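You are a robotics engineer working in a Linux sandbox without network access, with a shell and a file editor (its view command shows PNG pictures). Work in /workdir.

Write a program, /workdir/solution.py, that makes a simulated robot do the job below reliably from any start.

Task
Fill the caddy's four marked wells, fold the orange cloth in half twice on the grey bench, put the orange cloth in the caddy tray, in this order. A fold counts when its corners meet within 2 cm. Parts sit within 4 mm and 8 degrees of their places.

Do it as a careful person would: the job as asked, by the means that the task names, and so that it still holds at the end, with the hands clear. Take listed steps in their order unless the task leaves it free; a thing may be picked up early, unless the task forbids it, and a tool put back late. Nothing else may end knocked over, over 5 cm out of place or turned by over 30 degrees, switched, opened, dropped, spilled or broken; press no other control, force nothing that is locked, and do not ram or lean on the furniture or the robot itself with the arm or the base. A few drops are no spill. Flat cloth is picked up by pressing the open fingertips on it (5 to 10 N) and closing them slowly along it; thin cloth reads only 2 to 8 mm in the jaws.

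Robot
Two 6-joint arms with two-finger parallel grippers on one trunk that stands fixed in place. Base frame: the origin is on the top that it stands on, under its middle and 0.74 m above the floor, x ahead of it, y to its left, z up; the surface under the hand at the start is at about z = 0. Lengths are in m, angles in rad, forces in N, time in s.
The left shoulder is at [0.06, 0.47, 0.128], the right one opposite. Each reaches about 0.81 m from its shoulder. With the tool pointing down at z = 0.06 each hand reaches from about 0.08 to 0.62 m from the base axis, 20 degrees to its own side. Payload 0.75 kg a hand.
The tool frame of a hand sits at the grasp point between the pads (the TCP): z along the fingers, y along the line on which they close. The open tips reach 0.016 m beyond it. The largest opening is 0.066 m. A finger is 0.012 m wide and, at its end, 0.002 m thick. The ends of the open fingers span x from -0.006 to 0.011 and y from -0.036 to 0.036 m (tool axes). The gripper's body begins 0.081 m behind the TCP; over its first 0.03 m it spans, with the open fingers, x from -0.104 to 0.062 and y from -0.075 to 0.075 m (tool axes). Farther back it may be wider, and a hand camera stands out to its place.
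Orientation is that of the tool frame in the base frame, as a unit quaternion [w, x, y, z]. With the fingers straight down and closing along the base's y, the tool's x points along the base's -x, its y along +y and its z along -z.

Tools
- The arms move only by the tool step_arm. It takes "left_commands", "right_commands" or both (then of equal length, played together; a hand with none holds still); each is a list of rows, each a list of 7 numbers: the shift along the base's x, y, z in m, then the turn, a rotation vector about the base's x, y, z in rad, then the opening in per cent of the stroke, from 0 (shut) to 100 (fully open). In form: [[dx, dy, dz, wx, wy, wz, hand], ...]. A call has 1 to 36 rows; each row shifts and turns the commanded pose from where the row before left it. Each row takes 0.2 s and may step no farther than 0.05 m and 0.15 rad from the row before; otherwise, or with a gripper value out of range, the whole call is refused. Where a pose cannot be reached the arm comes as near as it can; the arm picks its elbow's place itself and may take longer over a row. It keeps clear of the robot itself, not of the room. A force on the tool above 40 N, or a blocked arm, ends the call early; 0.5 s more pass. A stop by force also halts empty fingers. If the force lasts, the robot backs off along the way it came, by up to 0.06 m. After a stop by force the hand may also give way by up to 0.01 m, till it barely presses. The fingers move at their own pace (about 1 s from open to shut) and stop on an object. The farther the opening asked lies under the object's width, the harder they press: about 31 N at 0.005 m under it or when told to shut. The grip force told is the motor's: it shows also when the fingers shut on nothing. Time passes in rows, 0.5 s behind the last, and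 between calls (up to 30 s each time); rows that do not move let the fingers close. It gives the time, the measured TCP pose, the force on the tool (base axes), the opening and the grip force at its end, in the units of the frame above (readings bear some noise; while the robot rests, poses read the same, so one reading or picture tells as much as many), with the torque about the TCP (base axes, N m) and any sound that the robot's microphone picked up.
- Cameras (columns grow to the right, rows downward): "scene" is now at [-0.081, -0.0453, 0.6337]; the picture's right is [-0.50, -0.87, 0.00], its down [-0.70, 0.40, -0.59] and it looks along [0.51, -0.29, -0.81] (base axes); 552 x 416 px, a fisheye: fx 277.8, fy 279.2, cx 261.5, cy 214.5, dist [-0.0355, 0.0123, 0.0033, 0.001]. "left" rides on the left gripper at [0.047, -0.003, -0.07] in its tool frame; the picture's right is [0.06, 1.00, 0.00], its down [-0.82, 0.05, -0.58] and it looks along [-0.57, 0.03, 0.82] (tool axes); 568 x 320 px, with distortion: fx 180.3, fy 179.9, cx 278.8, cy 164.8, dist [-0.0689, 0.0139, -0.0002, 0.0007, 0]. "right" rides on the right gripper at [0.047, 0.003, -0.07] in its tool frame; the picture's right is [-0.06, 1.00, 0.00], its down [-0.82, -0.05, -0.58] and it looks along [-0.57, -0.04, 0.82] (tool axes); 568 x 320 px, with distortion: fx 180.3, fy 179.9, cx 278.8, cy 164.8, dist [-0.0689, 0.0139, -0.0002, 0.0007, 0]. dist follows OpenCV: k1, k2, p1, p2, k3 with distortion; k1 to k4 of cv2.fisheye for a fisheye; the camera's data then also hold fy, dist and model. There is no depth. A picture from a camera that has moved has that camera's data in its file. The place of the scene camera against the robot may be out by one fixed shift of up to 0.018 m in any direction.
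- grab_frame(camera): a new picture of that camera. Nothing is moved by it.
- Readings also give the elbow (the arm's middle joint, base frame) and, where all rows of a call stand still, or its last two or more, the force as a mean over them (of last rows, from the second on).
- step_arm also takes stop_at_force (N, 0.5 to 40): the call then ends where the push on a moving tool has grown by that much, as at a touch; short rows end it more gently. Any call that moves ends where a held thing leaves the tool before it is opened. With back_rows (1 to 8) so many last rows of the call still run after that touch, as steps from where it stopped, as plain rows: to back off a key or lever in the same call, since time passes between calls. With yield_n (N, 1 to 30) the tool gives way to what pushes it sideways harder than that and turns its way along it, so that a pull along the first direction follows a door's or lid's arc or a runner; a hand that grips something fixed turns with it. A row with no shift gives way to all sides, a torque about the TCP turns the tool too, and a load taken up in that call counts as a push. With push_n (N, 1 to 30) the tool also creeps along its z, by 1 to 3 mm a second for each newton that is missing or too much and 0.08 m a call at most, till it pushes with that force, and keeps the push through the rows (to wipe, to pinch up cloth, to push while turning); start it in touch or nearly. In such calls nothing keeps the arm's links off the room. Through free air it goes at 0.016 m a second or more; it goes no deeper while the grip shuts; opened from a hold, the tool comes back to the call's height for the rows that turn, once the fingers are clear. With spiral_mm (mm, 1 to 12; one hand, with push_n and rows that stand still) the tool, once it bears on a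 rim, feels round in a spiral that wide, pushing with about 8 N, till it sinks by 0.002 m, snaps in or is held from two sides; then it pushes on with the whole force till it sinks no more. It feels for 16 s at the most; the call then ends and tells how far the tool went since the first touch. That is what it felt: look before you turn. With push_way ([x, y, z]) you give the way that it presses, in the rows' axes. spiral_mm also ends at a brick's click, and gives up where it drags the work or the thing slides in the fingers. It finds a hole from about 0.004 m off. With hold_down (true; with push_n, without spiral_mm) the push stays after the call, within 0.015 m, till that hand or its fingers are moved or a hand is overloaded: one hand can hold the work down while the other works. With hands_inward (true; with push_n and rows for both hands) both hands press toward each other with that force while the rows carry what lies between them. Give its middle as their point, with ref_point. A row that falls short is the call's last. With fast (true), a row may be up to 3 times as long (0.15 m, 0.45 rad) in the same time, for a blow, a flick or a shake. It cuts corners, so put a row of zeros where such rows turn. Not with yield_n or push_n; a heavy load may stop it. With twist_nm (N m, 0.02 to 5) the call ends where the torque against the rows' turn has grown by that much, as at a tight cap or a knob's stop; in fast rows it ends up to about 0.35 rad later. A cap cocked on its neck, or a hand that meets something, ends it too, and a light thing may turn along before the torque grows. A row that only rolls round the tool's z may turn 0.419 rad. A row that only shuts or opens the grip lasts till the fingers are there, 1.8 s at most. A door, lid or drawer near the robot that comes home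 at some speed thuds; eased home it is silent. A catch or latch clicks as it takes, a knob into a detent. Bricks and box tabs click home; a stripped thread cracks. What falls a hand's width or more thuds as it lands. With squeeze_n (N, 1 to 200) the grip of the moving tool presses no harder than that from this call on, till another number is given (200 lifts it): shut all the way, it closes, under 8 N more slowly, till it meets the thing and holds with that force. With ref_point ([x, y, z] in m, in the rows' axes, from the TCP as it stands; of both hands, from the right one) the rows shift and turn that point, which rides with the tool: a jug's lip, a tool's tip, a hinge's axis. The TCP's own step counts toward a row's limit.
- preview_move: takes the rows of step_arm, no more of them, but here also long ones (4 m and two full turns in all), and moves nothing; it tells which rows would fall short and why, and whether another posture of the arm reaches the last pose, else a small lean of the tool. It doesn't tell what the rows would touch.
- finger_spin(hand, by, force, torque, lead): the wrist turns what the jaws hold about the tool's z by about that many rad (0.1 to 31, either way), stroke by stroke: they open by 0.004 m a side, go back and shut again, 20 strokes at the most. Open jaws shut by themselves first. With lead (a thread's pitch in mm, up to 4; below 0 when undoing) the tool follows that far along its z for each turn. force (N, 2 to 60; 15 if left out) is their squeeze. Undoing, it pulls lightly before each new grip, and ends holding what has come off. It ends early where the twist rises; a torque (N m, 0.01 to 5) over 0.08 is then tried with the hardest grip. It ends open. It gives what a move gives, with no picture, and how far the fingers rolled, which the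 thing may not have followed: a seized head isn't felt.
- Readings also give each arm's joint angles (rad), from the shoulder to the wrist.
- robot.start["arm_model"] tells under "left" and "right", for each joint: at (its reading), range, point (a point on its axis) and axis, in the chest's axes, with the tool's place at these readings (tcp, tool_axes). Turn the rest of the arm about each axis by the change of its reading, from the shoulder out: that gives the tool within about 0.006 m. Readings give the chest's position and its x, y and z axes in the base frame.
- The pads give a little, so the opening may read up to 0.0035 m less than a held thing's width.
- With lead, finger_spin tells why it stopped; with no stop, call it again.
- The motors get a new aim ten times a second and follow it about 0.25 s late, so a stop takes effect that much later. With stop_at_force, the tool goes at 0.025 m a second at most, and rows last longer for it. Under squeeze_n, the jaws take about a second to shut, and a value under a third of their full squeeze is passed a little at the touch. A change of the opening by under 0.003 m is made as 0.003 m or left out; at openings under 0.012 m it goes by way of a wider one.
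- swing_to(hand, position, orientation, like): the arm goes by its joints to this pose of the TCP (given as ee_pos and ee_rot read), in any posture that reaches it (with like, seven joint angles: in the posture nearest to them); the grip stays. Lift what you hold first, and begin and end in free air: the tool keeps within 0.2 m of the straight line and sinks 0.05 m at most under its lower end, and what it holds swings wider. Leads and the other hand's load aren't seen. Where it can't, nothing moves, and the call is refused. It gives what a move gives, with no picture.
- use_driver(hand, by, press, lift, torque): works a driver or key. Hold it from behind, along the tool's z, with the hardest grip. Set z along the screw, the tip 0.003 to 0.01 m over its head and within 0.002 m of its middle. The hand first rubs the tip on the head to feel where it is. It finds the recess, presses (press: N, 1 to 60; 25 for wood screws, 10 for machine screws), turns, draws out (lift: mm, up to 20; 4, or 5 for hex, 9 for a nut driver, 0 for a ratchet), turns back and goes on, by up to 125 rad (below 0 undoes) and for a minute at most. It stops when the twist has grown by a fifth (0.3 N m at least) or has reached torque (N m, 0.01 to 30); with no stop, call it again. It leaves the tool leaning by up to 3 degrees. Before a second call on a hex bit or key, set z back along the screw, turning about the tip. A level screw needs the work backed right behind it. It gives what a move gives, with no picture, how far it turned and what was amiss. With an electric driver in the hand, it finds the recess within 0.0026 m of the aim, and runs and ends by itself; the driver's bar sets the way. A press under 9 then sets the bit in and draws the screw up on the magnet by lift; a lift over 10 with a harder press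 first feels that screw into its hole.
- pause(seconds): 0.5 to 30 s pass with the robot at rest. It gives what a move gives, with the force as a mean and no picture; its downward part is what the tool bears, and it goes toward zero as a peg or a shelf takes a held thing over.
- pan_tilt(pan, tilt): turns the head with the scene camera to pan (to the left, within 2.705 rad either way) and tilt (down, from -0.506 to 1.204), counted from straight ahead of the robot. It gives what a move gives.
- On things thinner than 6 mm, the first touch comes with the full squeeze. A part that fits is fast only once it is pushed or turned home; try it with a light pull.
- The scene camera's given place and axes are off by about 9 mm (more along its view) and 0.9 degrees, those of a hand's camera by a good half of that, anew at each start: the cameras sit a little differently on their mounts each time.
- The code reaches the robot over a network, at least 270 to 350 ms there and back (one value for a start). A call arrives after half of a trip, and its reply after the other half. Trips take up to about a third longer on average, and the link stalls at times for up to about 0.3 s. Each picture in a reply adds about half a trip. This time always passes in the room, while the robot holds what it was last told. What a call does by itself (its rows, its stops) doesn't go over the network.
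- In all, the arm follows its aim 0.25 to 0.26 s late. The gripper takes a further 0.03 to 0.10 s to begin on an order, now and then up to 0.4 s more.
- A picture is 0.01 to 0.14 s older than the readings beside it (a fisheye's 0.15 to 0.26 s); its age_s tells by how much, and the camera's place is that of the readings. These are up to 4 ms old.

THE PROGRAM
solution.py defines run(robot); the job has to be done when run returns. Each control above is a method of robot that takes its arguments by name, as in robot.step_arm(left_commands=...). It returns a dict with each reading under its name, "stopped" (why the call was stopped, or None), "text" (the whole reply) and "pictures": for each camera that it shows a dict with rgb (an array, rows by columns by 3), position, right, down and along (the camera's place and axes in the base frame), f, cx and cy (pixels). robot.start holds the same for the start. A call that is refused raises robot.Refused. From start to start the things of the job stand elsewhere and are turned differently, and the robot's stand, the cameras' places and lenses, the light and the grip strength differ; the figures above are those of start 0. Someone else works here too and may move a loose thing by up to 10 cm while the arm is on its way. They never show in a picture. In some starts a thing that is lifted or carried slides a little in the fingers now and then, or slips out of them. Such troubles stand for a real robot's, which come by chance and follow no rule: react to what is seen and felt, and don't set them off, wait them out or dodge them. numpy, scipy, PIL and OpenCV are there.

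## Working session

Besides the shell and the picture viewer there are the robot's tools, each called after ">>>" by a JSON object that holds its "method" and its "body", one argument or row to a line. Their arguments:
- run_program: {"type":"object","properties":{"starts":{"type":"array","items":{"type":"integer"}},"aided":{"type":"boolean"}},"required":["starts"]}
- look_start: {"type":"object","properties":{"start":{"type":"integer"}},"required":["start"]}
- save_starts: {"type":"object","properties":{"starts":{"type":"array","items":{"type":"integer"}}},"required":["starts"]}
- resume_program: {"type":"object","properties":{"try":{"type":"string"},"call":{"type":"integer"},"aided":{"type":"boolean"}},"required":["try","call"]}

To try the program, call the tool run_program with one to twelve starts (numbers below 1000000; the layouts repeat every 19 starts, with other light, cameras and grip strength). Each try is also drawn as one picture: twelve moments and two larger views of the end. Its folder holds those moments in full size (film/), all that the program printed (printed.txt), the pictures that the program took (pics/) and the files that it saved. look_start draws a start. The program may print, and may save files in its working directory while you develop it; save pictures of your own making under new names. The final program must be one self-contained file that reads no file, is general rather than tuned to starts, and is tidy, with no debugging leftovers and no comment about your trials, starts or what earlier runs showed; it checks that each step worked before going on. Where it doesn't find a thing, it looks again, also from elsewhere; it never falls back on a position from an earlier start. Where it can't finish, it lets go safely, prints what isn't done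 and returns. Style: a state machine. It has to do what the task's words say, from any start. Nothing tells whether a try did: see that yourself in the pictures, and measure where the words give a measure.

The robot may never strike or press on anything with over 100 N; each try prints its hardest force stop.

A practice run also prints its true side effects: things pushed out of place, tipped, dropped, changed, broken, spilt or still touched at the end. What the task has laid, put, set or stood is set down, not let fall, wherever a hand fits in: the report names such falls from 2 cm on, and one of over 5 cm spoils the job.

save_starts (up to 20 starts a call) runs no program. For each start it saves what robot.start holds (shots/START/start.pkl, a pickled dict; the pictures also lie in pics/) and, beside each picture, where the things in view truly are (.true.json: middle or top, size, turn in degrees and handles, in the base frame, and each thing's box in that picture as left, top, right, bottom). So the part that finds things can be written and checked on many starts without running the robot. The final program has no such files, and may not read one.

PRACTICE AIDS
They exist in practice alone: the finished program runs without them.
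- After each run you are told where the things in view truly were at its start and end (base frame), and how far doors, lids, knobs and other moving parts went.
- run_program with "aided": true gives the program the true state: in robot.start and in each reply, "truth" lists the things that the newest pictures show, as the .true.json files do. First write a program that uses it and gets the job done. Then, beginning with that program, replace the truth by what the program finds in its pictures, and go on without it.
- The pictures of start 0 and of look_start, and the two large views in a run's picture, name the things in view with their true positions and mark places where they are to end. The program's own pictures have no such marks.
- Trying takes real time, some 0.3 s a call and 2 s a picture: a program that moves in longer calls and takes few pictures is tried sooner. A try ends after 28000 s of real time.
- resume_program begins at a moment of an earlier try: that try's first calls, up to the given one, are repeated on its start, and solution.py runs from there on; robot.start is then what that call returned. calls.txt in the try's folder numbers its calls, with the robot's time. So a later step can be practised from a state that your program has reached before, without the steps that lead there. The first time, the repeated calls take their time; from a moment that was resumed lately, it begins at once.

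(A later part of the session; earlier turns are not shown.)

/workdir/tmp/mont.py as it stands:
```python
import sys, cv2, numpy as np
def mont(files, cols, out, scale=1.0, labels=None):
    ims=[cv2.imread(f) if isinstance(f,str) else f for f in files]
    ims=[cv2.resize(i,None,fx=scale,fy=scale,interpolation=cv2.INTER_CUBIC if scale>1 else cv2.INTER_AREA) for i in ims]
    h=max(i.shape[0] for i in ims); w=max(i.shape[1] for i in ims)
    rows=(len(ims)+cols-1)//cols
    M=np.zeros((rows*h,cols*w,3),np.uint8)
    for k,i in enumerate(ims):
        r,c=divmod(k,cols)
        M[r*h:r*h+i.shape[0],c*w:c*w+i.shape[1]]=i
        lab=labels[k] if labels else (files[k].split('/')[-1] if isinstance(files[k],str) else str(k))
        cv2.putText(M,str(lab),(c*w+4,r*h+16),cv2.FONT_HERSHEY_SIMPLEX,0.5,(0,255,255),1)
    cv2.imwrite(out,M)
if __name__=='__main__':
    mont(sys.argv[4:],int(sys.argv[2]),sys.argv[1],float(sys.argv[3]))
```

```bash
cd /workdir; cat dev/p2_vision.py dev/p4_parts.py
```

```text
# ---------------------------------------------------------------- the fingers

# Outline of a finger in tool axes, y counted from its pad: outer bend, tip corners, inner root.
FINGER = np.array([[22, 20.2, -39.3], [7.8, 1.2, 16.3], [7.8, 0.6, 16.3], [-1.6, 0.6, 16.3], [-20, 5.3, -46]]) / 1000
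FINGER_ROOT = np.array([[19.5, 5.3, -39], [29, 5.6, -49], [29, 34, -52]]) / 1000


def finger_offset(view, tcp, axes, gap):
    """By how much (tool axes) the fingers appear shifted in a hand camera's picture: its mounting error."""
    points, normals = [], []
    for side in (-1, 1):
        corners = (FINGER + [0, gap / 2, 0]) * [1, side, 1]
        for a, b, away, far in ((1, 0, [1, side, 0], 0.7), (2, 3, [0, -side, 0], 0.85), (3, 4, [0, -side, 0], 0.4)):
            line = corners[a] + (corners[b] - corners[a]) * np.linspace(0.1 * far, far, 12)[:, None]
            points.append(tcp + line @ axes.T)
            normals.append(view.normals(points[-1], axes @ unit(corners[b] - corners[a]), axes @ away)[1])
    points, normals, light = np.vstack(points), np.vstack(normals), np.log(view.val + 0.15)
    best = np.zeros(3)
    for step, width in ((0.002, 2.5), (0.0005, 1.0)):
        shifts = best + step * (np.indices((19, 19, 19)).reshape(3, -1).T - 9)
        pixels = view.project(points + (shifts @ axes.T)[:, None])
        contrast = view.sample(light, pixels + width * normals) - view.sample(light, pixels - width * normals)
        score = np.clip(contrast, -0.5, 0.9).mean(1)
        best = shifts[score.argmax()]
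    return best, score.max()


def finger_cover(view, tcp, axes, gap):
    """The pixels of a hand camera's picture that its own fingers may cover."""
    cover = np.zeros((view.height, view.width), np.uint8)
    for side in (-1, 1):
        corners = (np.vstack([FINGER, FINGER_ROOT]) + [0, gap / 2, 0]) * [1, side, 1]
        pixels = view.project(tcp + corners @ axes.T)
        rim = view.width / 2 * (1 + side)
        outline = np.vstack([pixels, [[rim, pixels[0, 1]], [rim, view.height], [pixels[4, 0], view.height]]])
        cv2.fillConvexPoly(cover, np.int32(hull(outline)), 1)
    return cv2.dilate(cover, np.ones((7, 7), np.uint8)) > 0


# ---------------------------------------------------------------- the four parts

Pose = namedtuple("Pose", "foot axis")


def frame(axis):
    """Axes whose third one is the given one."""
    across = unit(np.cross(axis, np.eye(3)[np.abs(axis).argmin()]))
    return np.c_[across, np.cross(axis, across), axis]


class Part:
    """A turned shape with bands of colour. A profile row holds a height and a radius in mm, and the colour above."""

    def __init__(self, name, well, grip, marks, profile):
        self.name, self.well, self.grip, self.marks = name, well, grip, marks
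        self.z, self.r = (np.array([row[i] for row in profile]) / 1000 for i in (0, 1))
        self.colours = np.array([row[2] for row in profile])
        self.bands = np.r_[0, np.cumsum(self.colours[1:-1] != self.colours[:-2]), -1]
        self.height, self.radius = self.z[-1], self.r.max()
        self.width = 2 * np.interp(grip, self.z, self.r)

    def cast(self, pose, origin, rays):
        """The row of the profile that each ray meets, or -1 where it passes by."""
        axes = frame(pose.axis)
        o, d = (origin - pose.foot) @ axes, (rays @ axes)[:, None]
        slope = np.diff(self.r) / np.diff(self.z)
        radius = self.r[:-1] + slope * (o[2] - self.z[:-1])
        a = d[..., 0] ** 2 + d[..., 1] ** 2 - (slope * d[..., 2]) ** 2 + 1e-15
        b = o[0] * d[..., 0] + o[1] * d[..., 1] - slope * d[..., 2] * radius
        square = b * b - a * (o[0] ** 2 + o[1] ** 2 - radius ** 2)
        far = (-b + np.array([-1, 1])[:, None, None] * np.sqrt(np.abs(square))) / a
        z = o[2] + far * d[..., 2]
        far = np.where((square > 0) & (far > 0) & (z >= self.z[:-1]) & (z <= self.z[1:]), far, np.inf).min(0)
        return np.where(np.isfinite(far.min(1)), far.argmin(1), -1)

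    def cover(self, view, pose, margin=0.0):
        """The pixels that the part takes up in a picture."""
        points = np.vstack([(r + margin) * ring(16) + z * UP for z, r in zip(self.z, self.r)])
        pixels = view.project(pose.foot + points @ frame(pose.axis).T).clip(-2000, 2000)
        return cv2.fillConvexPoly(np.zeros((view.height, view.width), np.uint8), np.int32(hull(pixels)), 1) > 0

    def edges(self, view, pose):
        """Points (own axes) on the outline and between bands: pixels, normals, colours before and behind."""
        axes = frame(pose.axis)
        eye = (view.origin - pose.foot) @ axes
        points, tangents, away = [], [], []
        for z, r in zip(self.z[1:-1], self.r[1:-1]):
            around = ring(int(r * 1800) + 2)
            points.append(r * around + z * UP)
            tangents.append(np.cross(UP, around))
            away.append(around)
        for z0, z1, r0, r1 in zip(self.z, self.z[1:], self.r, self.r[1:]):
            cosine = (r0 + (r1 - r0) / (z1 - z0) * (eye[2] - z0)) / np.hypot(eye[0], eye[1])
            along = np.arange(0.002, z1 - z0 - 0.001, 0.002)[:, None]
            for side in (-1, 1) if abs(cosine) < 1 else ():
                out = way(bearing(eye) + side * np.arccos(cosine))
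                tangent = UP + out * (r1 - r0) / (z1 - z0)
                points.append(r0 * out + z0 * UP + along * tangent)
                tangents.append(np.tile(unit(tangent), (len(along), 1)))
                away.append(np.tile(out, (len(along), 1)))
        points, tangents, away = np.vstack(points), np.vstack(tangents), np.vstack(away)
        pixels, normals = view.normals(pose.foot + points @ axes.T, tangents @ axes.T, away @ axes.T)
        inner, outer = (self.colours[self.cast(pose, view.origin, view.rays(pixels + s * normals))]
                        for s in (-0.3, 0.3))
        keep = (inner != outer) & (inner != "") & view.inside(pixels, 3)
        return points[keep], pixels[keep], normals[keep], inner[keep], outer[keep]

    def template(self, view, pose):
        """Points across the line of sight through the part and round it, with the band that each should show."""
        middle = pose.foot + pose.axis * self.height / 2
        grid = 0.003 * (np.indices((43, 43)).reshape(2, -1).T - 21)
        points = middle + grid @ frame(unit(middle - view.origin))[:, :2].T
        bands = self.bands[self.cast(pose, view.origin, unit(points - view.origin))]
        near = cv2.dilate(np.uint8(bands >= 0).reshape(43, 43), np.ones((5, 5), np.uint8)).ravel() > 0
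        return points[near], bands[near]

    def slide(self, view, pose, half, step):
        """Shifts the part over the bench to where its colours fit the picture best; gives that fit (1 at best)."""
        points, bands = self.template(view, pose)
        count = 2 * int(half / step) + 1
        shifts = np.c_[step * (np.indices((count, count)).reshape(2, -1).T - count // 2), np.zeros(count ** 2)]

        def mean_of(image, band):
            chosen = points[bands == band]
            pixels = view.project(chosen[::len(chosen) // 45 + 1] + shifts[:, None])
            seen = view.sample(view.free, pixels)
            return (view.sample(image, pixels) * seen).sum(1) / np.maximum(seen.sum(1), 0.5 * pixels.shape[1])

        light = np.minimum(view.val * (1 - view.sat), 1.4)
        around = mean_of(np.maximum(light, 0.8), -1)
        score, total = np.zeros(len(shifts)), 1e-6
        for band in range(self.bands.max() + 1):
            colour, size = self.colours[self.bands == band][0], (bands == band).sum()
            if size > 8:
                share = mean_of(view.mask(colour, 0.7), band)
                if colour == "white":
                    share *= 1 + np.clip(mean_of(light, band) - around, -0.2, 0.2)
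                weight = np.sqrt(min(size, 60)) * (1.0 if colour in self.marks else 0.5)
                score, total = score + weight * np.log(share + 0.03), total + weight
        score = np.exp(score / total) * (1 - mean_of(np.any([view.mask(mark) for mark in self.marks], 0), -1))
        return score.max(), Pose(pose.foot + shifts[score.argmax()], pose.axis)

    def search(self, view, doubt, lying=False):
        """Tries every patch of the part's colour; gives the best fit, less doubt(place), and its pose."""
        band = self.colours[:-1] == self.marks[0]
        along = np.average((self.z[1:] + self.z[:-1])[band] / 2, weights=np.diff(self.z)[band])
        _, _, stats, middles = cv2.connectedComponentsWithStats(np.uint8(view.mask(self.marks[0]) & view.free))
        best = (0.0, None)
        for area, middle in zip(stats[1:, cv2.CC_STAT_AREA], middles[1:]):
            spot = view.on_plane(middle, self.radius if lying else along)[0]
            pixel = np.linalg.norm(spot - view.origin) / view.focal[0]
            if area * pixel ** 2 > 8e-5 and 0 < spot[0] < WALL_X and doubt(spot) < 1:
                poses = [Pose(spot - along * axis, axis) for axis in (ring(24) if lying else [UP])]
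                _, rough = max((self.slide(view, pose, 0.032, 0.004) for pose in poses), key=first)
                score, pose = self.slide(view, rough, 0.006, 0.001)
                best = max(best, (score - doubt(spot), pose), key=first)
        return best

    def match(self, view, pose, reach):
        points, pixels, normals, inner, outer = self.edges(view, pose)
        if len(points) == 0:
            return points, pixels, normals, np.zeros(0, bool)
        found, fall = view.snap(view.rgb, pixels, normals, reach)
        good = fall > 0.07
        for colour in set(self.colours) - {""}:
            before, behind = (view.holds(view.mask(colour, 0.5), found + s * normals) for s in (-2.5, 2.5))
            good &= np.where(inner == colour, before, True) & np.where(outer == colour, behind, True)
        free = view.holds(view.free, pixels) & view.holds(view.free, found)
        return points[free], found[free], normals[free], good[free]

    def agreement(self, view, pose):
        """The share of the part's edges that the picture shows where the pose has them."""
        points, found, _, good = self.match(view, pose, 2)
        misses = np.linalg.norm(view.project(pose.foot + points @ frame(pose.axis).T) - found, axis=1)
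        return (good & (misses < 1.0)).sum() / max(len(good), 40)

    def fit(self, view, pose, prior):
        """Fits the edges, with prior(pose) as further residuals; gives the share that agree, and the pose."""
        for reach in (8, 5, 3, 2):
            points, found, normals, good = self.match(view, pose, reach)
            if good.sum() < 20:
                return 0.0, pose
            axes, middle = frame(pose.axis), pose.foot + pose.axis * self.height / 2
            arms, found, normals = (points[good] - UP * self.height / 2) @ axes.T, found[good], normals[good]

            def moved(x):
                tilt = turn(axes[:, :2] @ x[3:])
                axis = tilt @ axes[:, 2]
                return Pose(middle + x[:3] - axis * self.height / 2, axis), middle + x[:3] + arms @ tilt.T

            def misses(x):
                return ((view.project(moved(x)[1]) - found) * normals).sum(1)

            pose = moved(robust_fit(misses, lambda x: prior(moved(x)[0]), 5, reach))[0]
        return self.agreement(view, pose), pose


def robust_fit(misses, prior, count, reach):
    """A few Gauss-Newton steps on pixel misses that may hold outliers, and on residuals that hold none."""
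    x = np.zeros(count)
    for scale in (reach, reach / 2, reach / 4, reach / 5):
        weights = 0.4 / np.sqrt(1 + (misses(x) / max(scale, 0.5)) ** 2)
        rows = np.array([np.r_[weights * misses(x + dx), prior(x + dx)]
                         for dx in np.vstack([np.zeros(count), 1e-5 * np.eye(count)])])
        x = x - np.linalg.lstsq((rows[1:] - rows[0]).T / 1e-5, rows[0], rcond=None)[0]
    return x


PARTS = (
    Part("spray bottle", 0, 0.055, ("blue",), [
        (-0.1, 0, "blue"), (0, 15.1, "blue"), (1.5, 16.6, "blue"), (31.8, 16.6, "white"), (58.4, 16.6, "blue"),
        (65.3, 16.6, "blue"), (74.5, 10.2, "white"), (85.8, 10.2, "white"), (85.9, 6.7, "white"),
        (99.9, 6.7, "white"), (100, 0, "")]),
    Part("lens brush", 1, 0.051, ("brown", "black"), [
        (-0.1, 0, "black"), (0, 9.2, "black"), (1.5, 10.7, "black"), (53.5, 10.7, "black"), (54.3, 9.2, "white"),
        (67.8, 9.2, "white"), (67.9, 8.2, "brown"), (89.5, 11.5, "brown"), (95.7, 6.5, "brown"), (95.8, 0, "")]),
    Part("swab tube", 2, 0.052, ("green",), [
        (-0.1, 0, "white"), (0, 12.4, "white"), (1.5, 13.6, "white"), (66.9, 13.6, "green"), (67, 14.2, "green"),
        (79.6, 14.2, "green"), (80.5, 13.2, "green"), (80.6, 0, "")]),
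    Part("air duster", 3, 0.060, ("red",), [
        (-0.1, 0, "red"), (0, 16.7, "red"), (1.5, 18.2, "red"), (35.6, 18.2, "white"), (66.1, 18.2, "red"),
        (78, 18.2, "red"), (86.6, 10.7, "black"), (89.5, 10.7, "black"), (89.6, 5.8, "black"),
        (99.9, 5.8, "black"), (100, 0, "")]),
)


# ---------------------------------------------------------------- the caddy

class Caddy:
    """The caddy's pose. Its x runs along the wells, its y from the tray to the wells; the origin is on the bench."""

    HALF_X, HALF_Y, BLOCK_Y, TOP, WALL, FLOOR = 0.1, 0.1225, 0.0675, 0.028, 0.021, 0.004
    WELLS = np.array([[x, 0.0984, 0.028] for x in (-0.0742, -0.0252, 0.0209, 0.0731)])
    RADII = (0.0179, 0.0124, 0.0150, 0.0194)
    TRAY = np.array([0.0, -0.0275, 0.004])

    def __init__(self, origin, axes):
        self.origin, self.axes, self.yaw = origin, axes, bearing(axes[:, 0])

    def at(self, local):
        return self.origin + np.asarray(local) @ self.axes.T

    def local(self, points):
        return (points - self.origin) @ self.axes

    def seat(self, part):
        """The pose of a part that stands in its well."""
        return Pose(self.at(level(self.WELLS[part.well], self.FLOOR)), self.axes[:, 2])

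    def mouth(self, view, part):
        """The pixels that show the inside of a part's well."""
        pixels = view.project(self.at(self.WELLS[part.well] + (self.RADII[part.well] + 0.003) * ring(16)))
        cover = np.zeros((view.height, view.width), np.uint8)
        return cv2.fillConvexPoly(cover, np.int32(hull(pixels.clip(-2000, 2000))), 1) > 0

    def outline(self, z=0.0, margin=0.0):
        return self.at([[x * (self.HALF_X + margin), y * (self.HALF_Y + margin), z]
                        for x, y in ((-1, -1), (1, -1), (1, 1), (-1, 1))])

    @classmethod
    def search(cls, view, middle, yaws, spread):
        """Matches the teal outline and the dark wells from above; gives the fit (1 at best) and the caddy."""
        teal = view.mask("teal") & view.free
        if teal.sum() < 300:
            return 0.0, None
        wide, tight = Plan(middle, 0.18 + spread, 0.003, cls.TOP), Plan(middle, 0.18, 0.003, cls.TOP)
        body = wide.lay(view, 1.0 * teal - (view.mask("white") & view.free))
        dark = wide.lay(view, teal & (view.val < 0.6 * np.percentile(view.val[teal], 70)))
        best = (0.0, None)
        for yaw in yaws:
            guess = cls(level(middle), turn(yaw * UP))
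            corners = np.vstack([guess.outline(), guess.outline(cls.TOP)])
            shape = tight.fill(hull(view.origin + (corners - view.origin) * (
                (cls.TOP - view.origin[2]) / (corners[:, 2:] - view.origin[2]))))
            wells = sum(tight.fill(guess.at(c + r * ring(20))) for c, r in zip(cls.WELLS, cls.RADII))
            score = (cv2.matchTemplate(body, np.float32(shape), cv2.TM_CCORR)
                     + 3 * cv2.matchTemplate(dark, np.float32(wells - 0.05 * shape), cv2.TM_CCORR))
            _, top, _, cell = cv2.minMaxLoc(score / (shape.sum() + 3 * wells.sum()))
            if top > best[0]:
                best = (top, cls(level(wide.place(np.array(cell) + tight.size // 2)), guess.axes))
        return best

    def edges(self, eye):
        """Points on the top edges (own axes), the way that leads off each, and what is seen beyond it."""
        around = ring(36)
        points = [c + r * around for c, r in zip(self.WELLS, self.RADII)]
        away, beyond = [-around] * 4, ["well"] * 4 * len(around)
        x, y, block = self.HALF_X, self.HALF_Y, self.BLOCK_Y
        sides = [([-x, y], [x, y], self.TOP, 40), ([x, -y - 0.001], [-x, -y - 0.001], self.WALL, 14),
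                 ([-x, block], [-x, y], self.TOP, 12), ([x, y], [x, block], self.TOP, 12),
                 ([-x, -y], [-x, 0.05], self.WALL, 14), ([x, 0.05], [x, -y], self.WALL, 14)]
        for a, b, z, count in sides:
            a, b = level(a, z), level(b, z)
            out = np.cross(UP, unit(b - a))
            if (eye - a) @ out < 0 or z == self.TOP:
                points.append(a + (b - a) * np.linspace(0.06, 0.94, count)[:, None])
                away.append(np.tile(out, (count, 1)))
                beyond += ["bench" if (eye - a) @ out < 0 else "side"] * count
        return np.vstack(points), np.vstack(away), np.array(beyond)

    def match(self, view, reach):
        points, away, beyond = self.edges(self.local(view.origin))
        pixels, normals = view.normals(self.at(points), np.cross(UP, away) @ self.axes.T, away @ self.axes.T)
        teal, found, good = view.mask("teal", 0.7), pixels.copy(), np.zeros(len(points), bool)
        for kind, signal, least, behind, step in (("well", view.rgb[..., 1], 0.05, view.val < 0.6, 1.0),
                                                  ("bench", -view.rgb[..., 0], 0.1, view.mask("white"), 4.0),
                                                  ("side", view.rgb, 0.05, teal, 2.5)):
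            these = beyond == kind
            if these.any():
                found[these], fall = view.snap(signal, pixels[these], normals[these], reach)
                good[these] = (fall > least) & view.holds(behind, found[these] + step * normals[these])
        good &= view.holds(teal, found - 2.5 * normals) & view.inside(pixels, 3)
        good &= view.holds(view.free, pixels) & view.holds(view.free, found + normals)
        return points[good], found[good], normals[good]

    def fit(self, view, well, leeway):
        """Fits the edges, the given well being off by about leeway; gives the number that agree, and the caddy."""
        caddy, pivot = self, self.WELLS[well]
        for reach in (10, 7, 5, 3, 2) if leeway > 0.003 else (5, 3, 2):
            points, found, normals = caddy.match(view, reach)
            if len(points) < 8:
                return 0, self

            def moved(x):
                axes = turn(x[3:]) @ caddy.axes
                return Caddy(caddy.at(pivot) + x[:3] - axes @ pivot, axes)

            def misses(x):
                return ((view.project(moved(x).at(points)) - found) * normals).sum(1)

            def prior(x):
                other = moved(x)
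                return np.r_[other.at(pivot) - self.at(pivot), 0.2 * turn_between(self.axes, other.axes)] / leeway

            shift = robust_fit(misses, prior, 6, reach)
            agree, caddy = (np.abs(misses(shift)) < 0.8).sum(), moved(shift)
        return agree, caddy

# ---------------------------------------------------------------- planning a part's move

Move = namedtuple("Move", "cost part hand pick place goal")
PAD = np.array([0.003, 0.0, 0.0])           # middle of the pads, tool axes


def grasp_at(part, pose, axes):
    """The TCP that has the pads on a part; on a lying one the tips stay off the bench."""
    tcp = pose.foot + part.grip * pose.axis - axes @ PAD
    return tcp + UP * max(0.0, 0.021 - tcp[2])


def grasp_cost(hand, part, pose, axes, obstacles):
    """Lower for more room round the hand and a more natural posture; infinite where it cannot be done."""
    tcp = grasp_at(part, pose, axes)
    if not (reachable(hand, tcp, axes) and reachable(hand, tcp + 0.1 * UP, axes)):
        return np.inf
    points = tcp + hand_points(part.width + 0.02) @ axes.T
    room = min(clearance(points, obstacles), 0.01 + points[:, 2].min())
    if room < 0.003:
        return np.inf
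    strain = 0 if reachable(hand, tcp, axes, 0.555) else 0.5
    return max(0.0, 0.025 - room) ** 2 / 1e-4 + 0.4 * spin_of(hand, (tcp, axes)) ** 2 + strain


def best_grasp(hand, part, pose, lean, obstacles):
    """The cheapest tool axes that hold the part as they would hold a standing one with that lean."""
    if pose.axis[2] > 0.7:
        options = [tool_axes(outward(hand, pose.foot) + spin, lean) for spin in np.arange(-2.4, 2.5, 0.2)]
    else:
        options = [tool_axes(bearing(pose.axis), lean - np.pi / 2)]
    near = obstacles[np.linalg.norm(obstacles[:, :2] - pose.foot[:2], axis=1) < 0.22 + obstacles[:, 2]]
    near = np.vstack([near, POLE])
    return min(((grasp_cost(hand, part, pose, axes, near), axes) for axes in options), key=first)


def plan_move(part, pose, goals, hands, leans, obstacles):
    """The cheapest way to take a part from its pose to one of the goals."""
    best = Move(np.inf, part, None, None, None, None)
    for hand in hands:
        for lean in leans:
            cost, pick = best_grasp(hand, part, pose, lean, obstacles)
            cost += 3 * (lean - leans[0]) ** 2
            for goal in goals:
                if cost < best.cost:
                    more, place = best_grasp(hand, part, goal, lean, obstacles)
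                    if cost + more < best.cost:
                        best = Move(cost + more, part, hand, pick, place, goal)
    return best


def footprint(part, pose):
    """The part as obstacles."""
    spots = pose.foot + pose.axis * np.linspace(0, part.height, 5)[:, None]
    return np.c_[spots[:, :2], np.full(5, part.radius), spots[:, 2] + part.radius * (1 - pose.axis[2])]


def free_spots(obstacles, caddy, wish, count):
    """Places on the bare bench with room round them, near the place wished for and apart from one another."""
    spots = np.array([[x, y, 0.0] for x in np.arange(0.16, 0.6, 0.02) for y in np.arange(-0.34, 0.36, 0.02)])
    spots = spots[(np.abs(caddy.local(spots)[:, :2]) > [Caddy.HALF_X, Caddy.HALF_Y]).any(1)]
    room = (np.linalg.norm(spots[:, None, :2] - obstacles[:, :2], axis=2) - obstacles[:, 2]).min(1)
    chosen = []
    for index in np.argsort(np.linalg.norm(spots - wish, axis=1) - 6 * np.minimum(room, 0.07)):
        if room[index] > 0.03 and all(np.linalg.norm(spots[index] - spot) > 0.06 for spot in chosen):
            chosen.append(spots[index])
    return chosen[:count]
```

```bash
cd /workdir; ls runs | tail -40 | tr '\n' ' '; cat tmp/l.sh tmp/m.sh tmp/s.sh; grep -h "PINCH" runs/02[0-5]*/log.txt | cut -c1-110 | head -70
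```

```text
015_start15 015_start2 015_start3 015_start5 016_start0 016_start10 016_start2 016_start5 017_start2 018_start13 019_start0 019_start1 019_start10 019_start11 019_start12 019_start16 019_start17 019_start2 019_start4 019_start5 019_start6 019_start9 020_start0 021_start0 021_start1 021_start10 021_start11 021_start12 021_start16 021_start18 021_start2 021_start4 021_start5 021_start6 021_start9 022_start5 023_start5 024_start5 025_start5 026_start5 #!/bin/bash
cd /workdir; for d in runs/$1; do echo "--- $d"; grep -E "${2:-SETBACK|PINCH|STATE}" $d/log.txt | sed 's/np.float64//g; s/array//g' | tr -s ' ' | cut -c1-${3:-150}; grep -A12 Traceback $d/printed.txt | tail -6; done
#!/bin/bash
# m.sh "run glob" letters cols scale [first] [count]
cd /workdir; L=""; for d in runs/$1; do L="$L $(ls $d/[$2]0*.jpg | sort -t/ -k3.2 | tail -n +${5:-1} | head -${6:-40})"; done; python tmp/mont.py tmp/a.png $3 $4 $L
#!/bin/bash
# summary of a run: s.sh prefix [regex]
for d in /workdir/runs/$1_start*; do echo "--- $(basename $d): $(grep -c . $d/calls.txt) calls, $(tail -1 $d/calls.txt | cut -d' ' -f2) s"; grep -E "${2:-SETBACK}" $d/log.txt | sed 's/np.float64//g; s/array//g; s/Pose(foot=//; s/, axis=/ /' | tr -s ' ' | cut -c1-${3:-110} | awk '{printf "%s | ", $0} END {print ""}'; grep -A8 Traceback $d/printed.txt | tail -5; done
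#19 PINCH left 0.0022 30.9 0.0
#19 PINCH right 0.0012 31.2 0.1
#91 PINCH left 0.0053 30.9 0.1
#91 PINCH right 0.0019 30.9 0.0
#185 PINCH left 0.0015 31.3 0.1
#185 PINCH right 0.0019 6.5 0.2
#237 PINCH left 0.0012 15.3 0.0
#237 PINCH right 0.0019 6.5 0.0
#269 EDGEPINCH left 0 0.0031 5.8
#294 EDGEPINCH right 0 0.0047 30.5
#167 PINCH left 0.002 4.6 0.0
#167 PINCH right 0.0034 3.5 0.1
#219 PINCH left 0.0027 2.7 0.0
#219 PINCH right 0.0 18.8 0.0
#193 PINCH left 0.0016 30.0 0.0
#193 PINCH right 0.0019 29.7 0.1
#208 PINCH left 0.0017 7.4 0.0
#208 PINCH right 0.0024 11.1 0.2
#182 PINCH left 0.0019 8.3 0.0
#182 PINCH right 0.0 16.5 0.1
#201 PINCH left 0.0019 20.5 0.5
#201 PINCH right 0.0034 2.6 0.1
#183 PINCH left 0.0018 27.7 0.6
#183 PINCH right 0.0015 28.3 0.1
#243 EDGEPINCH left 0 0.0029 4.1
#268 EDGEPINCH right 0 0.0029 28.0
#172 PINCH left 0.0026 6.8 0.0
#172 PINCH right 0.0032 5.6 0.1
#224 PINCH left 0.0022 7.4 0.0
#224 PINCH right 0.0028 6.2 0.1
#175 PINCH left 0.0026 5.8 0.3
#175 PINCH right 0.0084 32.4 1.9
#228 PINCH left 0.0014 33.2 0.0
#228 PINCH right 0.002 32.6 0.0
#257 PINCH left 0.002 33.1 0.0
#257 PINCH right 0.0006 33.2 0.0
#172 PINCH left 0.0014 33.4 0.0
#172 PINCH right 0.0031 6.8 0.1
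#202 PINCH left 0.0025 3.1 0.3
#202 PINCH right 0.0022 26.0 0.9
#255 PINCH left 0.0013 25.7 0.0
#255 PINCH right 0.0025 5.6 0.0
#283 PINCH left 0.0025 4.7 0.0
#283 PINCH right 0.0027 5.9 0.3
#25 PINCH left 0.0023 11.9 0.7 (0, array([-8, 12,  6]))
#25 PINCH right 0.0014 10.4 0.9 (1, array([-14,   1,  -5]))
#67 PINCH left 0.0032 32.6 0.1 (3, array([ -9,  -2, -12]))
#67 PINCH right 0.0026 5.5 0.7 (3, array([-2, 99, -4]))
#91 PINCH right 0.0032 32.7 0.1 (3, array([86, 84, 10]))
#16 PINCH left 0.0026 11.8
#17 PINCH right 0.0017 7.5
#18 PINCH left 0.0029 33.3
#19 PINCH right 0.0026 9.1
```

```bash
cd /workdir; diff <(cat dev_021/p9_fold.py) /dev/null | sed -n 1,400p | grep -n "def " ; sed -n '/def spread_cloth/,/def carry/p' dev_021/p9_fold.py | head -120
```

```text
5:<     def __init__(self, robot):
10:<     def see_cloth(self):
20:<     def find_lane(self):
29:<     def see_corner(self, hand, corner, reach):
39:<     def sight(self, plans):
61:<     def tilt(self, hand, across):
67:<     def pinch(self, plans):
87:<     def has_cloth(self, hand):
90:<     def let_go(self, hands):
94:<     def survey_cloth(self):
107:<     def plan_spread(self):
123:<     def drag_corner(self):
156:<     def spread_cloth(self):
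166:<             def station(x, y, z, edge):
185:<     def free_cloth(self):
189:<     def run(self):
201:< def run(robot):
    def spread_cloth(self):
        """Hangs the cloth from two corners and lays it down with a drag."""
        arms, plans = self.arms, self.plans
        self.tries["spread"] += 1
        if self.pinch(plans):
            tips = {hand: plan.corner.tip for hand, plan in plans.items()}
            edge = unit(tips["left"] - tips["right"])
            body = np.sign(np.cross(plans["left"].corner.inward, edge)[2])       # 1 where the cloth lies beyond the edge
            half = SIDE / 2 - 0.71 * INSET - 0.004

            def station(x, y, z, edge):
                poses = {}
                for hand, side in zip(HANDS, (1, -1)):
                    inward = body * np.cross(edge, UP) - side * edge
                    twist = wrap(bearing(inward) - bearing(plans[hand].corner.inward))
                    poses[hand] = (np.array([x, y, z]) + side * half * edge, turn(twist * UP) @ plans[hand].axes)
                return poses

            start, across = (tips["left"] + tips["right"]) / 2, np.array([0.0, 1.0, 0.0])
            over = start + 0.35 * (self.outline.middle - start)
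            end = 0.32 - body * half
            stations = [station(*over[:2], 0.12, edge), station(0.32, self.lane, 0.3, across), station(end + body * 0.31, self.lane, 0.31, across)]
            arms.move({hand: [poses[hand] for poses in stations] for hand in HANDS}, 0.025, rest=3)
            snap(arms.look("scene"), "v"); log("HANG", body, [(arms.gap(h), arms.squeeze(h)) for h in HANDS])  #D
            stations = [station(end + body * back, self.lane, z, across) for back, z in ((0.29, 0.255), (0.08, 0.055), (0.0, 0.026))]
            arms.move({hand: [poses[hand] for poses in stations] for hand in HANDS}, 0.02)
        self.let_go(HANDS)
        return self.survey_cloth

    def free_cloth(self):
        self.let_go(HANDS)
        return self.survey_cloth

    def run(self):
        state = self.survey
        while state and self.tries["setback"] < 12:
            log("== STATE", state.__name__, self.arms.reply["t"], self.move and self.move.part.name)  #D
            try:
                state = state()
            except Setback as setback:
                log("SETBACK", setback)  #D
                self.tries["setback"] += 1
                state = self.free_cloth if self.tries["cloth"] else self.recover


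def run(robot):
    robot = Spy(robot)  #D
    Job(robot).run()
```

```bash
cd /workdir; sed -n 1,223p dev/x_fold.py | grep -n "def " ; sed -n '/def fold_cloth/,/def free/p' dev/x_fold.py | head -90; grep -hE "^#[0-9]+ T " runs/021_start{0,18,1,9}/log.txt | cut -c1-150 | head -50
```

```text
2:def T(tag):
5:def own(): return np.array(truth()["own_corners"])
8:    def __init__(self, robot):
13:    def survey_cloth(self):
41:    def slide(self, hand, poses, force):
50:    def drag_corner(self):
70:    def turn_cloth(self):
89:    def station(self, x, z, spin, lean=0.0, half=0.122):
91:    def go(self, stations, step=0.025, **k):
93:    def shot(self, tag, hands=()):
99:    def lay(self, d, mode):
119:    def spread_cloth(self):
137:    def fold_once(self):
152:    def edge_pinch(self, hand, middle, inward, style):
175:    def ends(self):
179:    def fold_twice(self):
195:    def transfer(self):
211:    def run(self):
222:def run(robot):
#114 T survey 0.26 0.059 [321 141   9] [358  75   3] [330  41  10] [476 121   1]
#127 T survey 0.31 0.065 [316 133  29] [214  98   2] [127  92  11] [318  29   1]
#141 T survey 0.73 0.031 [420 169   3] [319  59   5] [ 405 -132    1] [634  24   1]
#150 T survey 0.69 0.032 [133 -78   3] [ 276 -102    4] [428  20   1] [190 162   1]
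#159 T survey 0.64 0.032 [ 229 -146    3] [342  43   5] [184 168   1] [103   9   1]
#173 T survey 0.91 0.023 [ 534 -170    4] [595  69  15] [441 202   1] [296 -29   1]
#185 T pinched 0.8 0.044 [ 533 -168    4] [589  75  15] [439 193  32] [310 -31  36]
#186 T hang 1 0.14 0.317 [ 366 -117   75] [375 152  73] [367 158 305] [361 -96 314]
#189 T LAID 1 fast [236 224 277] 0.81 0.046 [ 279 -121    1] [276 156   1] [512 159  36] [503 -98  20]
#190 T hang -1 0.1 0.32 [ 345 -128   75] [357 139  54] [337 158 298] [ 339 -100  317]
#193 T LAID -1 fast [247 240 275] 0.85 0.041 [ 406 -128    3] [407 147   3] [160 158  32] [ 166 -103   38]
#194 T hang 1 0.11 0.31 [ 286 -119   63] [276 153  57] [289 159 300] [291 -98 304]
#197 T LAID 1 swing [236 219 277] 0.8 0.038 [ 286 -128    1] [271 149   1] [507 159  28] [ 504 -101   17]
#198 T hang -1 0.14 0.316 [541 -97  59] [554 172  70] [538 157 297] [545 -95 294]
#201 T LAID -1 slow [261 258 278] 0.9 0.048 [ 421 -119    1] [421 159   3] [160 158  31] [ 163 -104   39]
#202 T hang 1 0.13 0.313 [227 -94  72] [144 155  58] [160 158 303] [ 162 -101  304]
#205 T LAID 1 slow [194 192 277] 0.72 0.042 [ 313 -137    1] [310 139   1] [503 160  28] [ 504 -102   32]
#206 T hang -1 0.12 0.316 [ 411 -113   71] [443 161  64] [408 160 306] [ 411 -101  304]
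#209 T LAID -1 swing [260 259 278] 0.88 0.041 [ 427 -111   10] [422 167   4] [162 158  32] [ 168 -104   32]
#210 T hang 1 0.13 0.315 [ 265 -122   73] [272 150  53] [289 157 300] [288 -98 307]
#213 T LAID 1 swing [247 226 278] 0.84 0.039 [ 278 -130    1] [260 148   1] [507 158  30] [ 504 -101   23]
#214 T hang 1 0.15 0.321 [ 337 -130   82] [343 140  49] [364 159 297] [361 -98 313]
#217 T LAID 1 fast [248 226 278] 0.82 0.045 [ 279 -132    1] [258 146   1] [506 159  28] [505 -98  37]
#218 T hang 1 0.15 0.312 [ 122 -118   70] [117 153  58] [163 156 304] [162 -98 305]
#221 T LAID 1 slow [250 218 277] 0.81 0.041 [ 286 -138    1] [257 139   1] [506 160  29] [ 503 -100   33]
#226 T survey 0.87 0.029 [ 286 -138    1] [256 138   1] [504 169   9] [ 490 -103    8]
#237 T pinched 0.87 0.045 [ 292 -133   31] [270 132  33] [519 165  11] [480 -95  14]
#238 T hang 1 0.2 0.309 [291 -97 295] [278 139 299] [266 163  51] [ 298 -107   57]
#241 T LAID 1 swing [237 216 271] 0.81 0.037 [ 504 -102    9] [495 143  27] [258 156   1] [ 288 -115    1]
#242 T hang 1 0.18 0.32 [362 -94 308] [353 145 292] [349 146  42] [ 358 -126   75]
#245 T LAID 1 fast [248 247 277] 0.86 0.037 [ 507 -100   25] [496 147  23] [248 158   2] [ 260 -119    1]
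#247 T short 1 0.54 0.066 [289 -98  56] [297 148  55] [248 157   3] [ 258 -119    1]
#250 T down 0.49 0.025 [ 258 -120   14] [247 156  13] [242 156   3] [ 256 -120    1]
#259 T FOLD1 0.5 0.018 [ 262 -122    6] [243 153   4] [242 156   2] [ 254 -120    1]
#266 T touch 0.5 0.018 [ 262 -122    6] [243 152   4] [243 155   2] [ 254 -120    1]
#267 T closed 0.47 0.018 [ 264 -112    4] [260 162   4] [262 165   3] [ 255 -110    1]
#269 T lifted 0.46 0.035 [ 266 -111    3] [262 159   8] [256 166   4] [ 256 -109    1]
#271 T top2 0.29 0.131 [ 265 -111    3] [279  47  92] [321  80  93] [ 256 -109    1]
#274 T short2 0.23 0.074 [ 265 -111    4] [273 -43  47] [316 -15  22] [ 256 -109    1]
#277 T down2 0.21 0.041 [ 261 -113    4] [273 -90  36] [307 -37  14] [ 256 -109    1]
#284 T FOLD2 0.22 0.042 [ 257 -112    2] [ 256 -109   19] [292 -34  16] [ 255 -109    1]
#291 T touch 0.23 0.04 [ 259 -112    3] [ 262 -111   20] [290 -37  20] [ 256 -108    1]
#292 T closed 0.21 0.039 [ 263 -113    3] [ 269 -114   18] [304 -35  10] [ 260 -109    1]
#294 T lifted 0.21 0.062 [ 259 -111    3] [ 264 -104   26] [300 -25  15] [ 257 -108    1]
#296 T hang3 0.21 0.199 [ 281 -128    7] [ 329 -165  156] [ 347 -111  156] [ 270 -104    2]
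#299 T down3 0.35 0.057 [ 319 -137    6] [ 338 -348   32] [ 380 -282   40] [ 319 -139    8]
#306 T END 0.36 0.047 [ 319 -138    5] [ 335 -353   11] [ 375 -283   44] [ 319 -139    8]
#118 T survey 0.29 0.051 [297  93  21] [359  62   3] [386  14  10] [400 172   1]
#132 T survey 0.33 0.04 [220 -67  13] [252  -8   9] [297  37   9] [98 26  1]
#144 T survey 0.33 0.04 [220 -67  13] [252  -8   9] [297  37   9] [98 26  1]
```

```bash
cd /workdir; sed -n 85,150p dev/x_fold.py; ls runs/021_start0/*.jpg | sed 's/.*\///' | tr '\n' ' ' | cut -c1-1500
```

```text
        self.travel(hand, (poses[0][0] + 0.06 * UP, poses[0][1]))
        self.slide(hand, poses, 8)
        return self.survey_cloth

    def station(self, x, z, spin, lean=0.0, half=0.122):
        return {hand: (np.array([x, self.lane + side * half, z]), tool_axes(-side * (np.pi / 2 + spin * np.pi / 4), lean)) for hand, side in zip(HANDS, (1, -1))}
    def go(self, stations, step=0.025, **k):
        self.arms.move({hand: [s[hand] for s in stations] for hand in HANDS}, step, **k)
    def shot(self, tag, hands=()):
        arms = self.arms
        snap(arms.look("scene"), "v"); T(tag)
        log("  hands", [arms.pose[h][0] for h in HANDS], [(arms.gap(h), arms.squeeze(h)) for h in HANDS])
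        for h in hands: snap(arms.look(h), "w")

    def lay(self, d, mode):
        S = lambda x, z: self.station(x0 + d * x, z, d)
        x0, end = (0.19, 0.31) if d > 0 else (0.5, 0.33)
        back = {"slow": -0.04, "swing": 0.09, "fast": 0.16}[mode]
        x = np.mean([self.arms.pose[h][0][0] for h in HANDS])
        self.go([self.station(x + np.sign(0.33 - x) * 0.08, 0.2, np.sign(x - 0.33) * 0.5), S(back, 0.33), S(back, 0.31)], 0.035, rest=8); T(f"hang {d}")
        if mode == "slow":
            self.go([S(-0.04, 0.285), S(0.08, 0.235), S(end - 0.06, 0.07), S(end, 0.035)], 0.02)
        elif mode == "swing":
            self.go([S(0, 0.305), S(0.045, 0.285), S(0.235, 0.095), S(end, 0.04)], 0.0499, trust=0.0)
        else:
            self.go([S(0.08, 0.31), S(0, 0.31), S(0.09, 0.27), S(0.17, 0.19), S(0.24, 0.11), S(end - 0.03, 0.06), S(end, 0.04)], 0.149, trust=0.0, fast=True)
        self.go([S(end, 0.035)], 0.02)
        c = own(); low = sorted(c, key=lambda p: d * p[0])[:2]; held = sorted(c, key=lambda p: d * p[0])[2:]
        lengths = [d * (max(held, key=lambda p: s * p[1]) - max(low, key=lambda p: s * p[1]))[0] for s in (1, -1)]
        width = abs(low[0][1] - low[1][1])
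        self.shot(f"LAID {d} {mode} {np.round(1000 * np.array([*lengths, width])).astype(int)}")
        self.x = x0 + d * end
        return min(lengths) > 0.245 and width > 0.25

    def spread_cloth(self):
        arms = self.arms
        if not self.pinch(self.plans):
            self.let_go(HANDS); return self.survey_cloth
        T("pinched")
        if not self.tries["study"]:
            self.tries["study"] += 1
            variants = [(d, m) for d in (1, -1) for m in ("slow", "swing", "fast")]
            for i in self.rng.permutation(6):
                self.lay(*variants[i])
                if not all(map(self.has_cloth, HANDS)):
                    self.let_go(HANDS); return self.survey_cloth
        self.d = d = 2 * self.style - 1
        for mode in ("swing", "fast", "slow"):
            if self.lay(d, mode) and all(map(self.has_cloth, HANDS)): return self.fold_once
        self.let_go(HANDS)
        return self.survey_cloth

    def fold_once(self):
        arms, d = self.arms, self.d
        xf = self.x - d * 0.122
        self.go([self.station(xf + d * 0.07, 0.1, 0.6 * d), self.station(xf, 0.135, 0), self.station(xf - d * 0.05, 0.11, -0.6 * d), self.station(xf - d * 0.085, 0.07, -d)], 0.015)
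        self.shot(f"short {d}", HANDS)
        t = sorted(own(), key=lambda p: p[2]); low, high = (sorted(u, key=lambda p: -p[1]) for u in (t[:2], t[2:]))
        arms.shift({hand: level(a - b, 0.026 - arms.aim[hand][0][2]) for hand, a, b in zip(HANDS, low, high)}, 0.01); T("down")
        log("  hands", [arms.pose[h][0] for h in HANDS])
        for h in HANDS: snap(arms.look(h), "w")
        arms.grip({hand: 0.035 for hand in HANDS}, 3)
        arms.shift({hand: 0.08 * UP for hand in HANDS}, 0.02)
        for h in HANDS: snap(arms.look(h), "w")
        self.outline = self.see_cloth(); T("FOLD1")
        return self.fold_twice
d0005.jpg d0007.jpg d0012.jpg d0014.jpg d0016.jpg d0018.jpg d0022.jpg d0024.jpg d0032.jpg d0034.jpg d0040.jpg d0042.jpg d0044.jpg d0048.jpg d0050.jpg d0058.jpg d0060.jpg d0065.jpg d0067.jpg d0069.jpg d0073.jpg d0077.jpg d0080.jpg d0082.jpg d0090.jpg d0092.jpg d0097.jpg d0099.jpg d0101.jpg d0104.jpg d0106.jpg h0116.jpg h0118.jpg h0129.jpg h0131.jpg h0161.jpg h0163.jpg h0175.jpg h0176.jpg h0178.jpg h0179.jpg h0228.jpg h0229.jpg h0231.jpg h0232.jpg s0114.jpg s0127.jpg s0141.jpg s0150.jpg s0159.jpg s0173.jpg s0226.jpg s0259.jpg s0284.jpg v0189.jpg v0193.jpg v0197.jpg v0201.jpg v0205.jpg v0209.jpg v0213.jpg v0217.jpg v0221.jpg v0241.jpg v0245.jpg v0247.jpg v0271.jpg v0274.jpg v0277.jpg v0296.jpg v0299.jpg v0306.jpg w0248.jpg w0249.jpg w0251.jpg w0252.jpg w0255.jpg w0256.jpg w0261.jpg w0266.jpg w0269.jpg w0272.jpg w0275.jpg w0278.jpg w0281.jpg w0286.jpg w0291.jpg w0294.jpg w0297.jpg w0300.jpg w0303.jpg 
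```

```bash
cd /workdir; R=runs/021_start0; python tmp/mont.py tmp/a.png 3 1.0 $R/v0189.jpg $R/v0201.jpg $R/v0217.jpg $R/w0248.jpg $R/w0249.jpg $R/w0251.jpg $R/w0252.jpg $R/w0255.jpg $R/w0256.jpg
```

```text
(no output)
```

View /workdir/tmp/a.png

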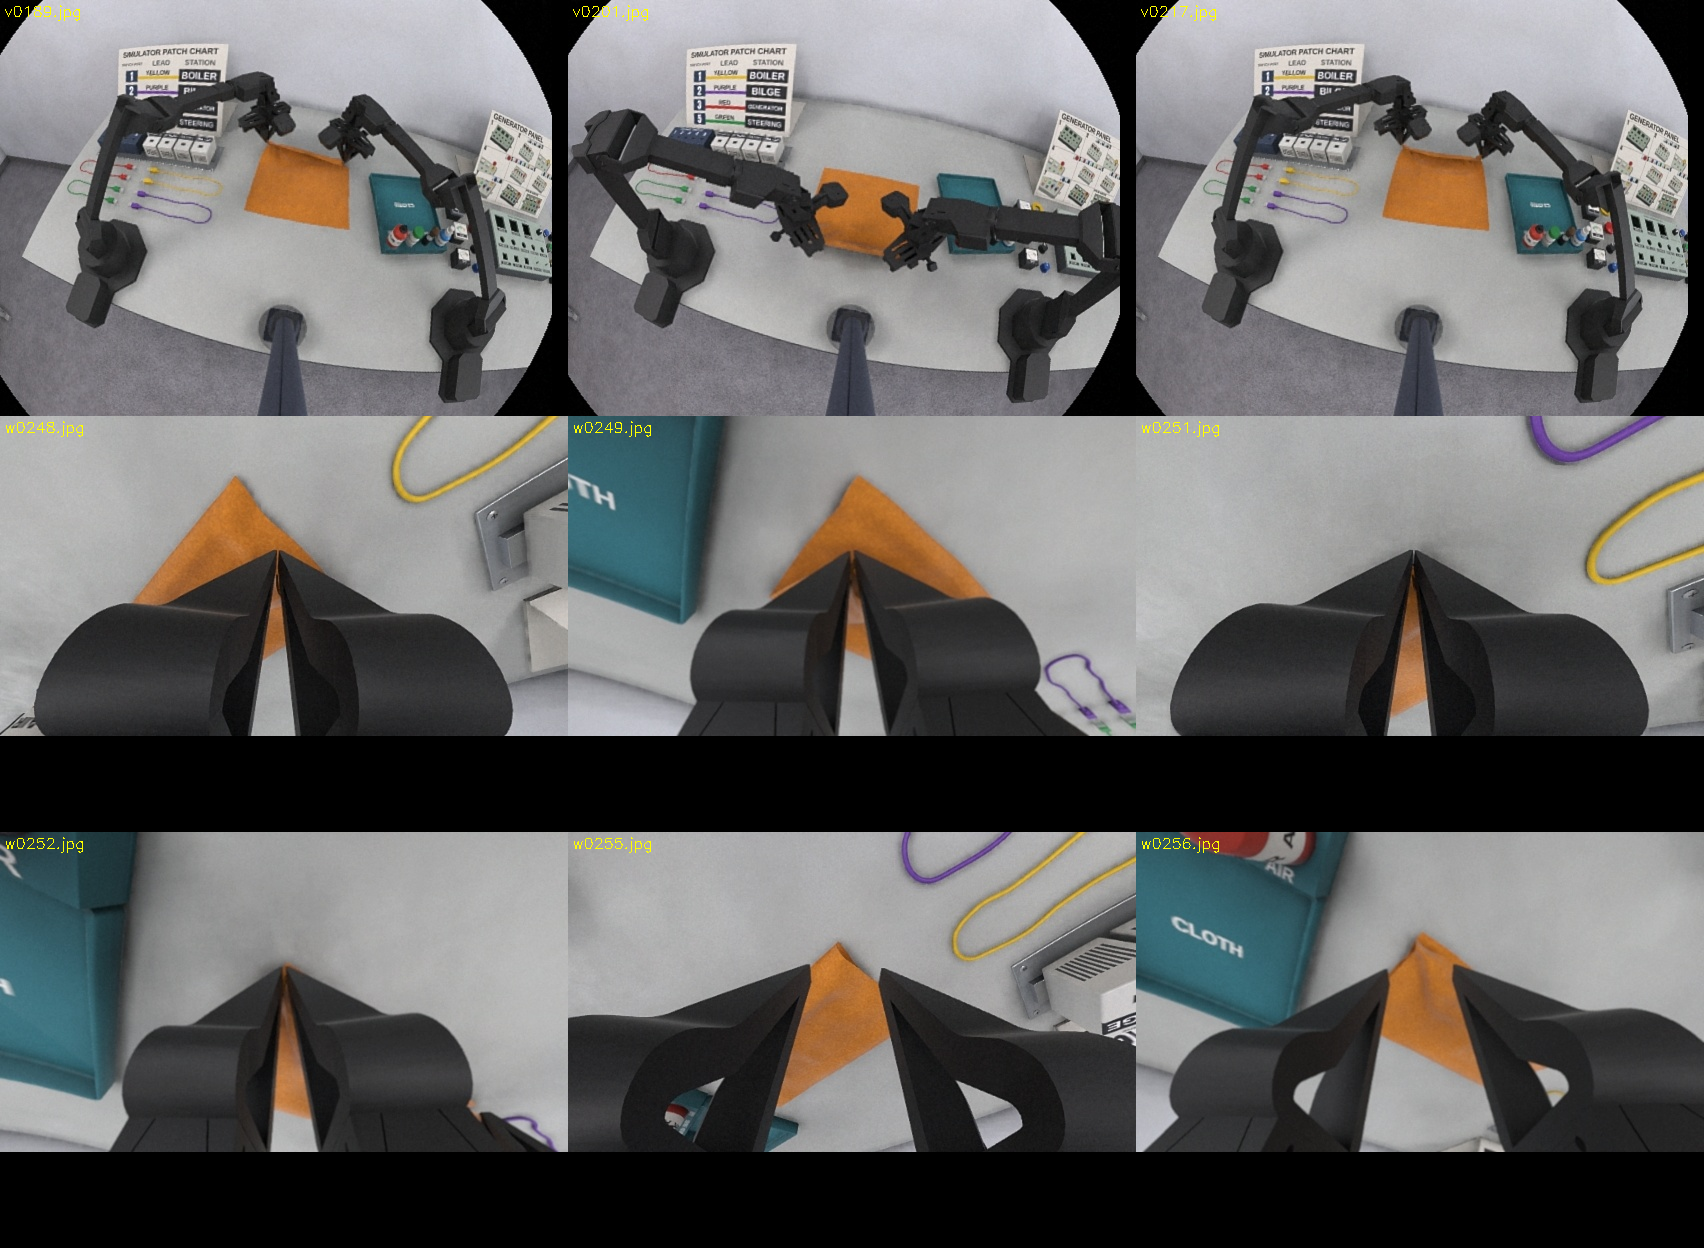

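```bash
cd /workdir; for d in runs/021_start*; do echo "$(basename $d): $(grep -hoE "LAID -?1 [a-z]+ \[[^]]*\]" $d/log.txt | sed 's/LAID //' | tr -s ' ' | tr '\n' ';')"; grep -hE " T (FOLD1|down )" $d/log.txt | cut -c1-130; done
```

```text
021_start0: 1 fast [236 224 277];-1 fast [247 240 275];1 swing [236 219 277];-1 slow [261 258 278];1 slow [194 192 277];-1 swing [260 259 278];1 swing [247 226 278];1 fast [248 226 278];1 slow [250 218 277];1 swing [237 216 271];1 fast [248 247 277];
#250 T down 0.49 0.025 [ 258 -120   14] [247 156  13] [242 156   3] [ 256 -120    1]
#259 T FOLD1 0.5 0.018 [ 262 -122    6] [243 153   4] [242 156   2] [ 254 -120    1]
021_start1: 1 fast [265 226 273];-1 fast [263 170 229];1 swing [266 225 273];-1 slow [266 239 273];1 slow [266 182 251];-1 swing [262 224 270];1 swing [265 214 251];1 fast [265 221 272];1 slow [264 225 273];
021_start10: 
021_start11: 1 fast [218 245 125];-1 fast [257 187 266];1 swing [230 245 180];-1 slow [256 261 275];1 slow [232 243 190];-1 swing [257 263 276];1 swing [221 239 183];1 fast [233 241 190];1 slow [211 241 195];
021_start12: 1 fast [248 216 190];-1 fast [270 187 261];1 swing [245 207 186];
021_start16: 1 fast [244 221 272];-1 fast [244 219 272];1 swing [245 207 234];
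021_start18: 1 fast [201 250 249];-1 fast [260 240 274];1 swing [192 261 158];-1 slow [259 261 276];1 slow [240 262 273];-1 swing [260 261 275];1 swing [245 261 274];1 fast [245 261 273];1 slow [246 261 273];
#224 T down 0.49 0.034 [ 243 -101   30] [ 243 -102    1] [257 169  11] [257 168  17]
#233 T FOLD1 0.5 0.019 [234 -89  19] [ 243 -102    1] [255 170   9] [270 169   3]
021_start2: 1 fast [235 94 179];-1 fast [250 161 262];1 swing [200 128 240];-1 slow [250 262 276];1 slow [229 245 277];-1 swing [238 263 221];1 swing [232 245 277];1 fast [232 246 276];1 slow [233 257 275];1 swing [202 211 244];1 fast [208 211 246];1 slow [216 212 248];
021_start4: 
021_start5: 1 fast [228 220 275];-1 fast [195 165 268];1 swing [219 213 277];-1 slow [252 221 274];1 slow [219 219 277];-1 swing [253 217 274];1 swing [215 218 277];1 fast [215 217 277];1 slow [216 221 277];1 swing [152 249 230];1 fast [238 243 272];1 slow [242 249 274];
021_start6: 1 fast [144 67 150];-1 fast [248 54 193];1 swing [179 97 224];-1 slow [253 79 117];1 slow [225 77 249];-1 swing [259 66 200];
021_start9: 1 fast [197 231 252];-1 fast [249 205 266];1 swing [239 235 276];-1 slow [263 241 275];1 slow [250 235 276];-1 swing [264 240 274];1 swing [251 232 275];1 fast [249 232 275];1 slow [249 232 275];1 swing [248 171 265];1 fast [250 200 271];1 slow [256 207 272];1 swing [213 159 234];1 fast [235 229 276];1 slow [202 229 273];
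```

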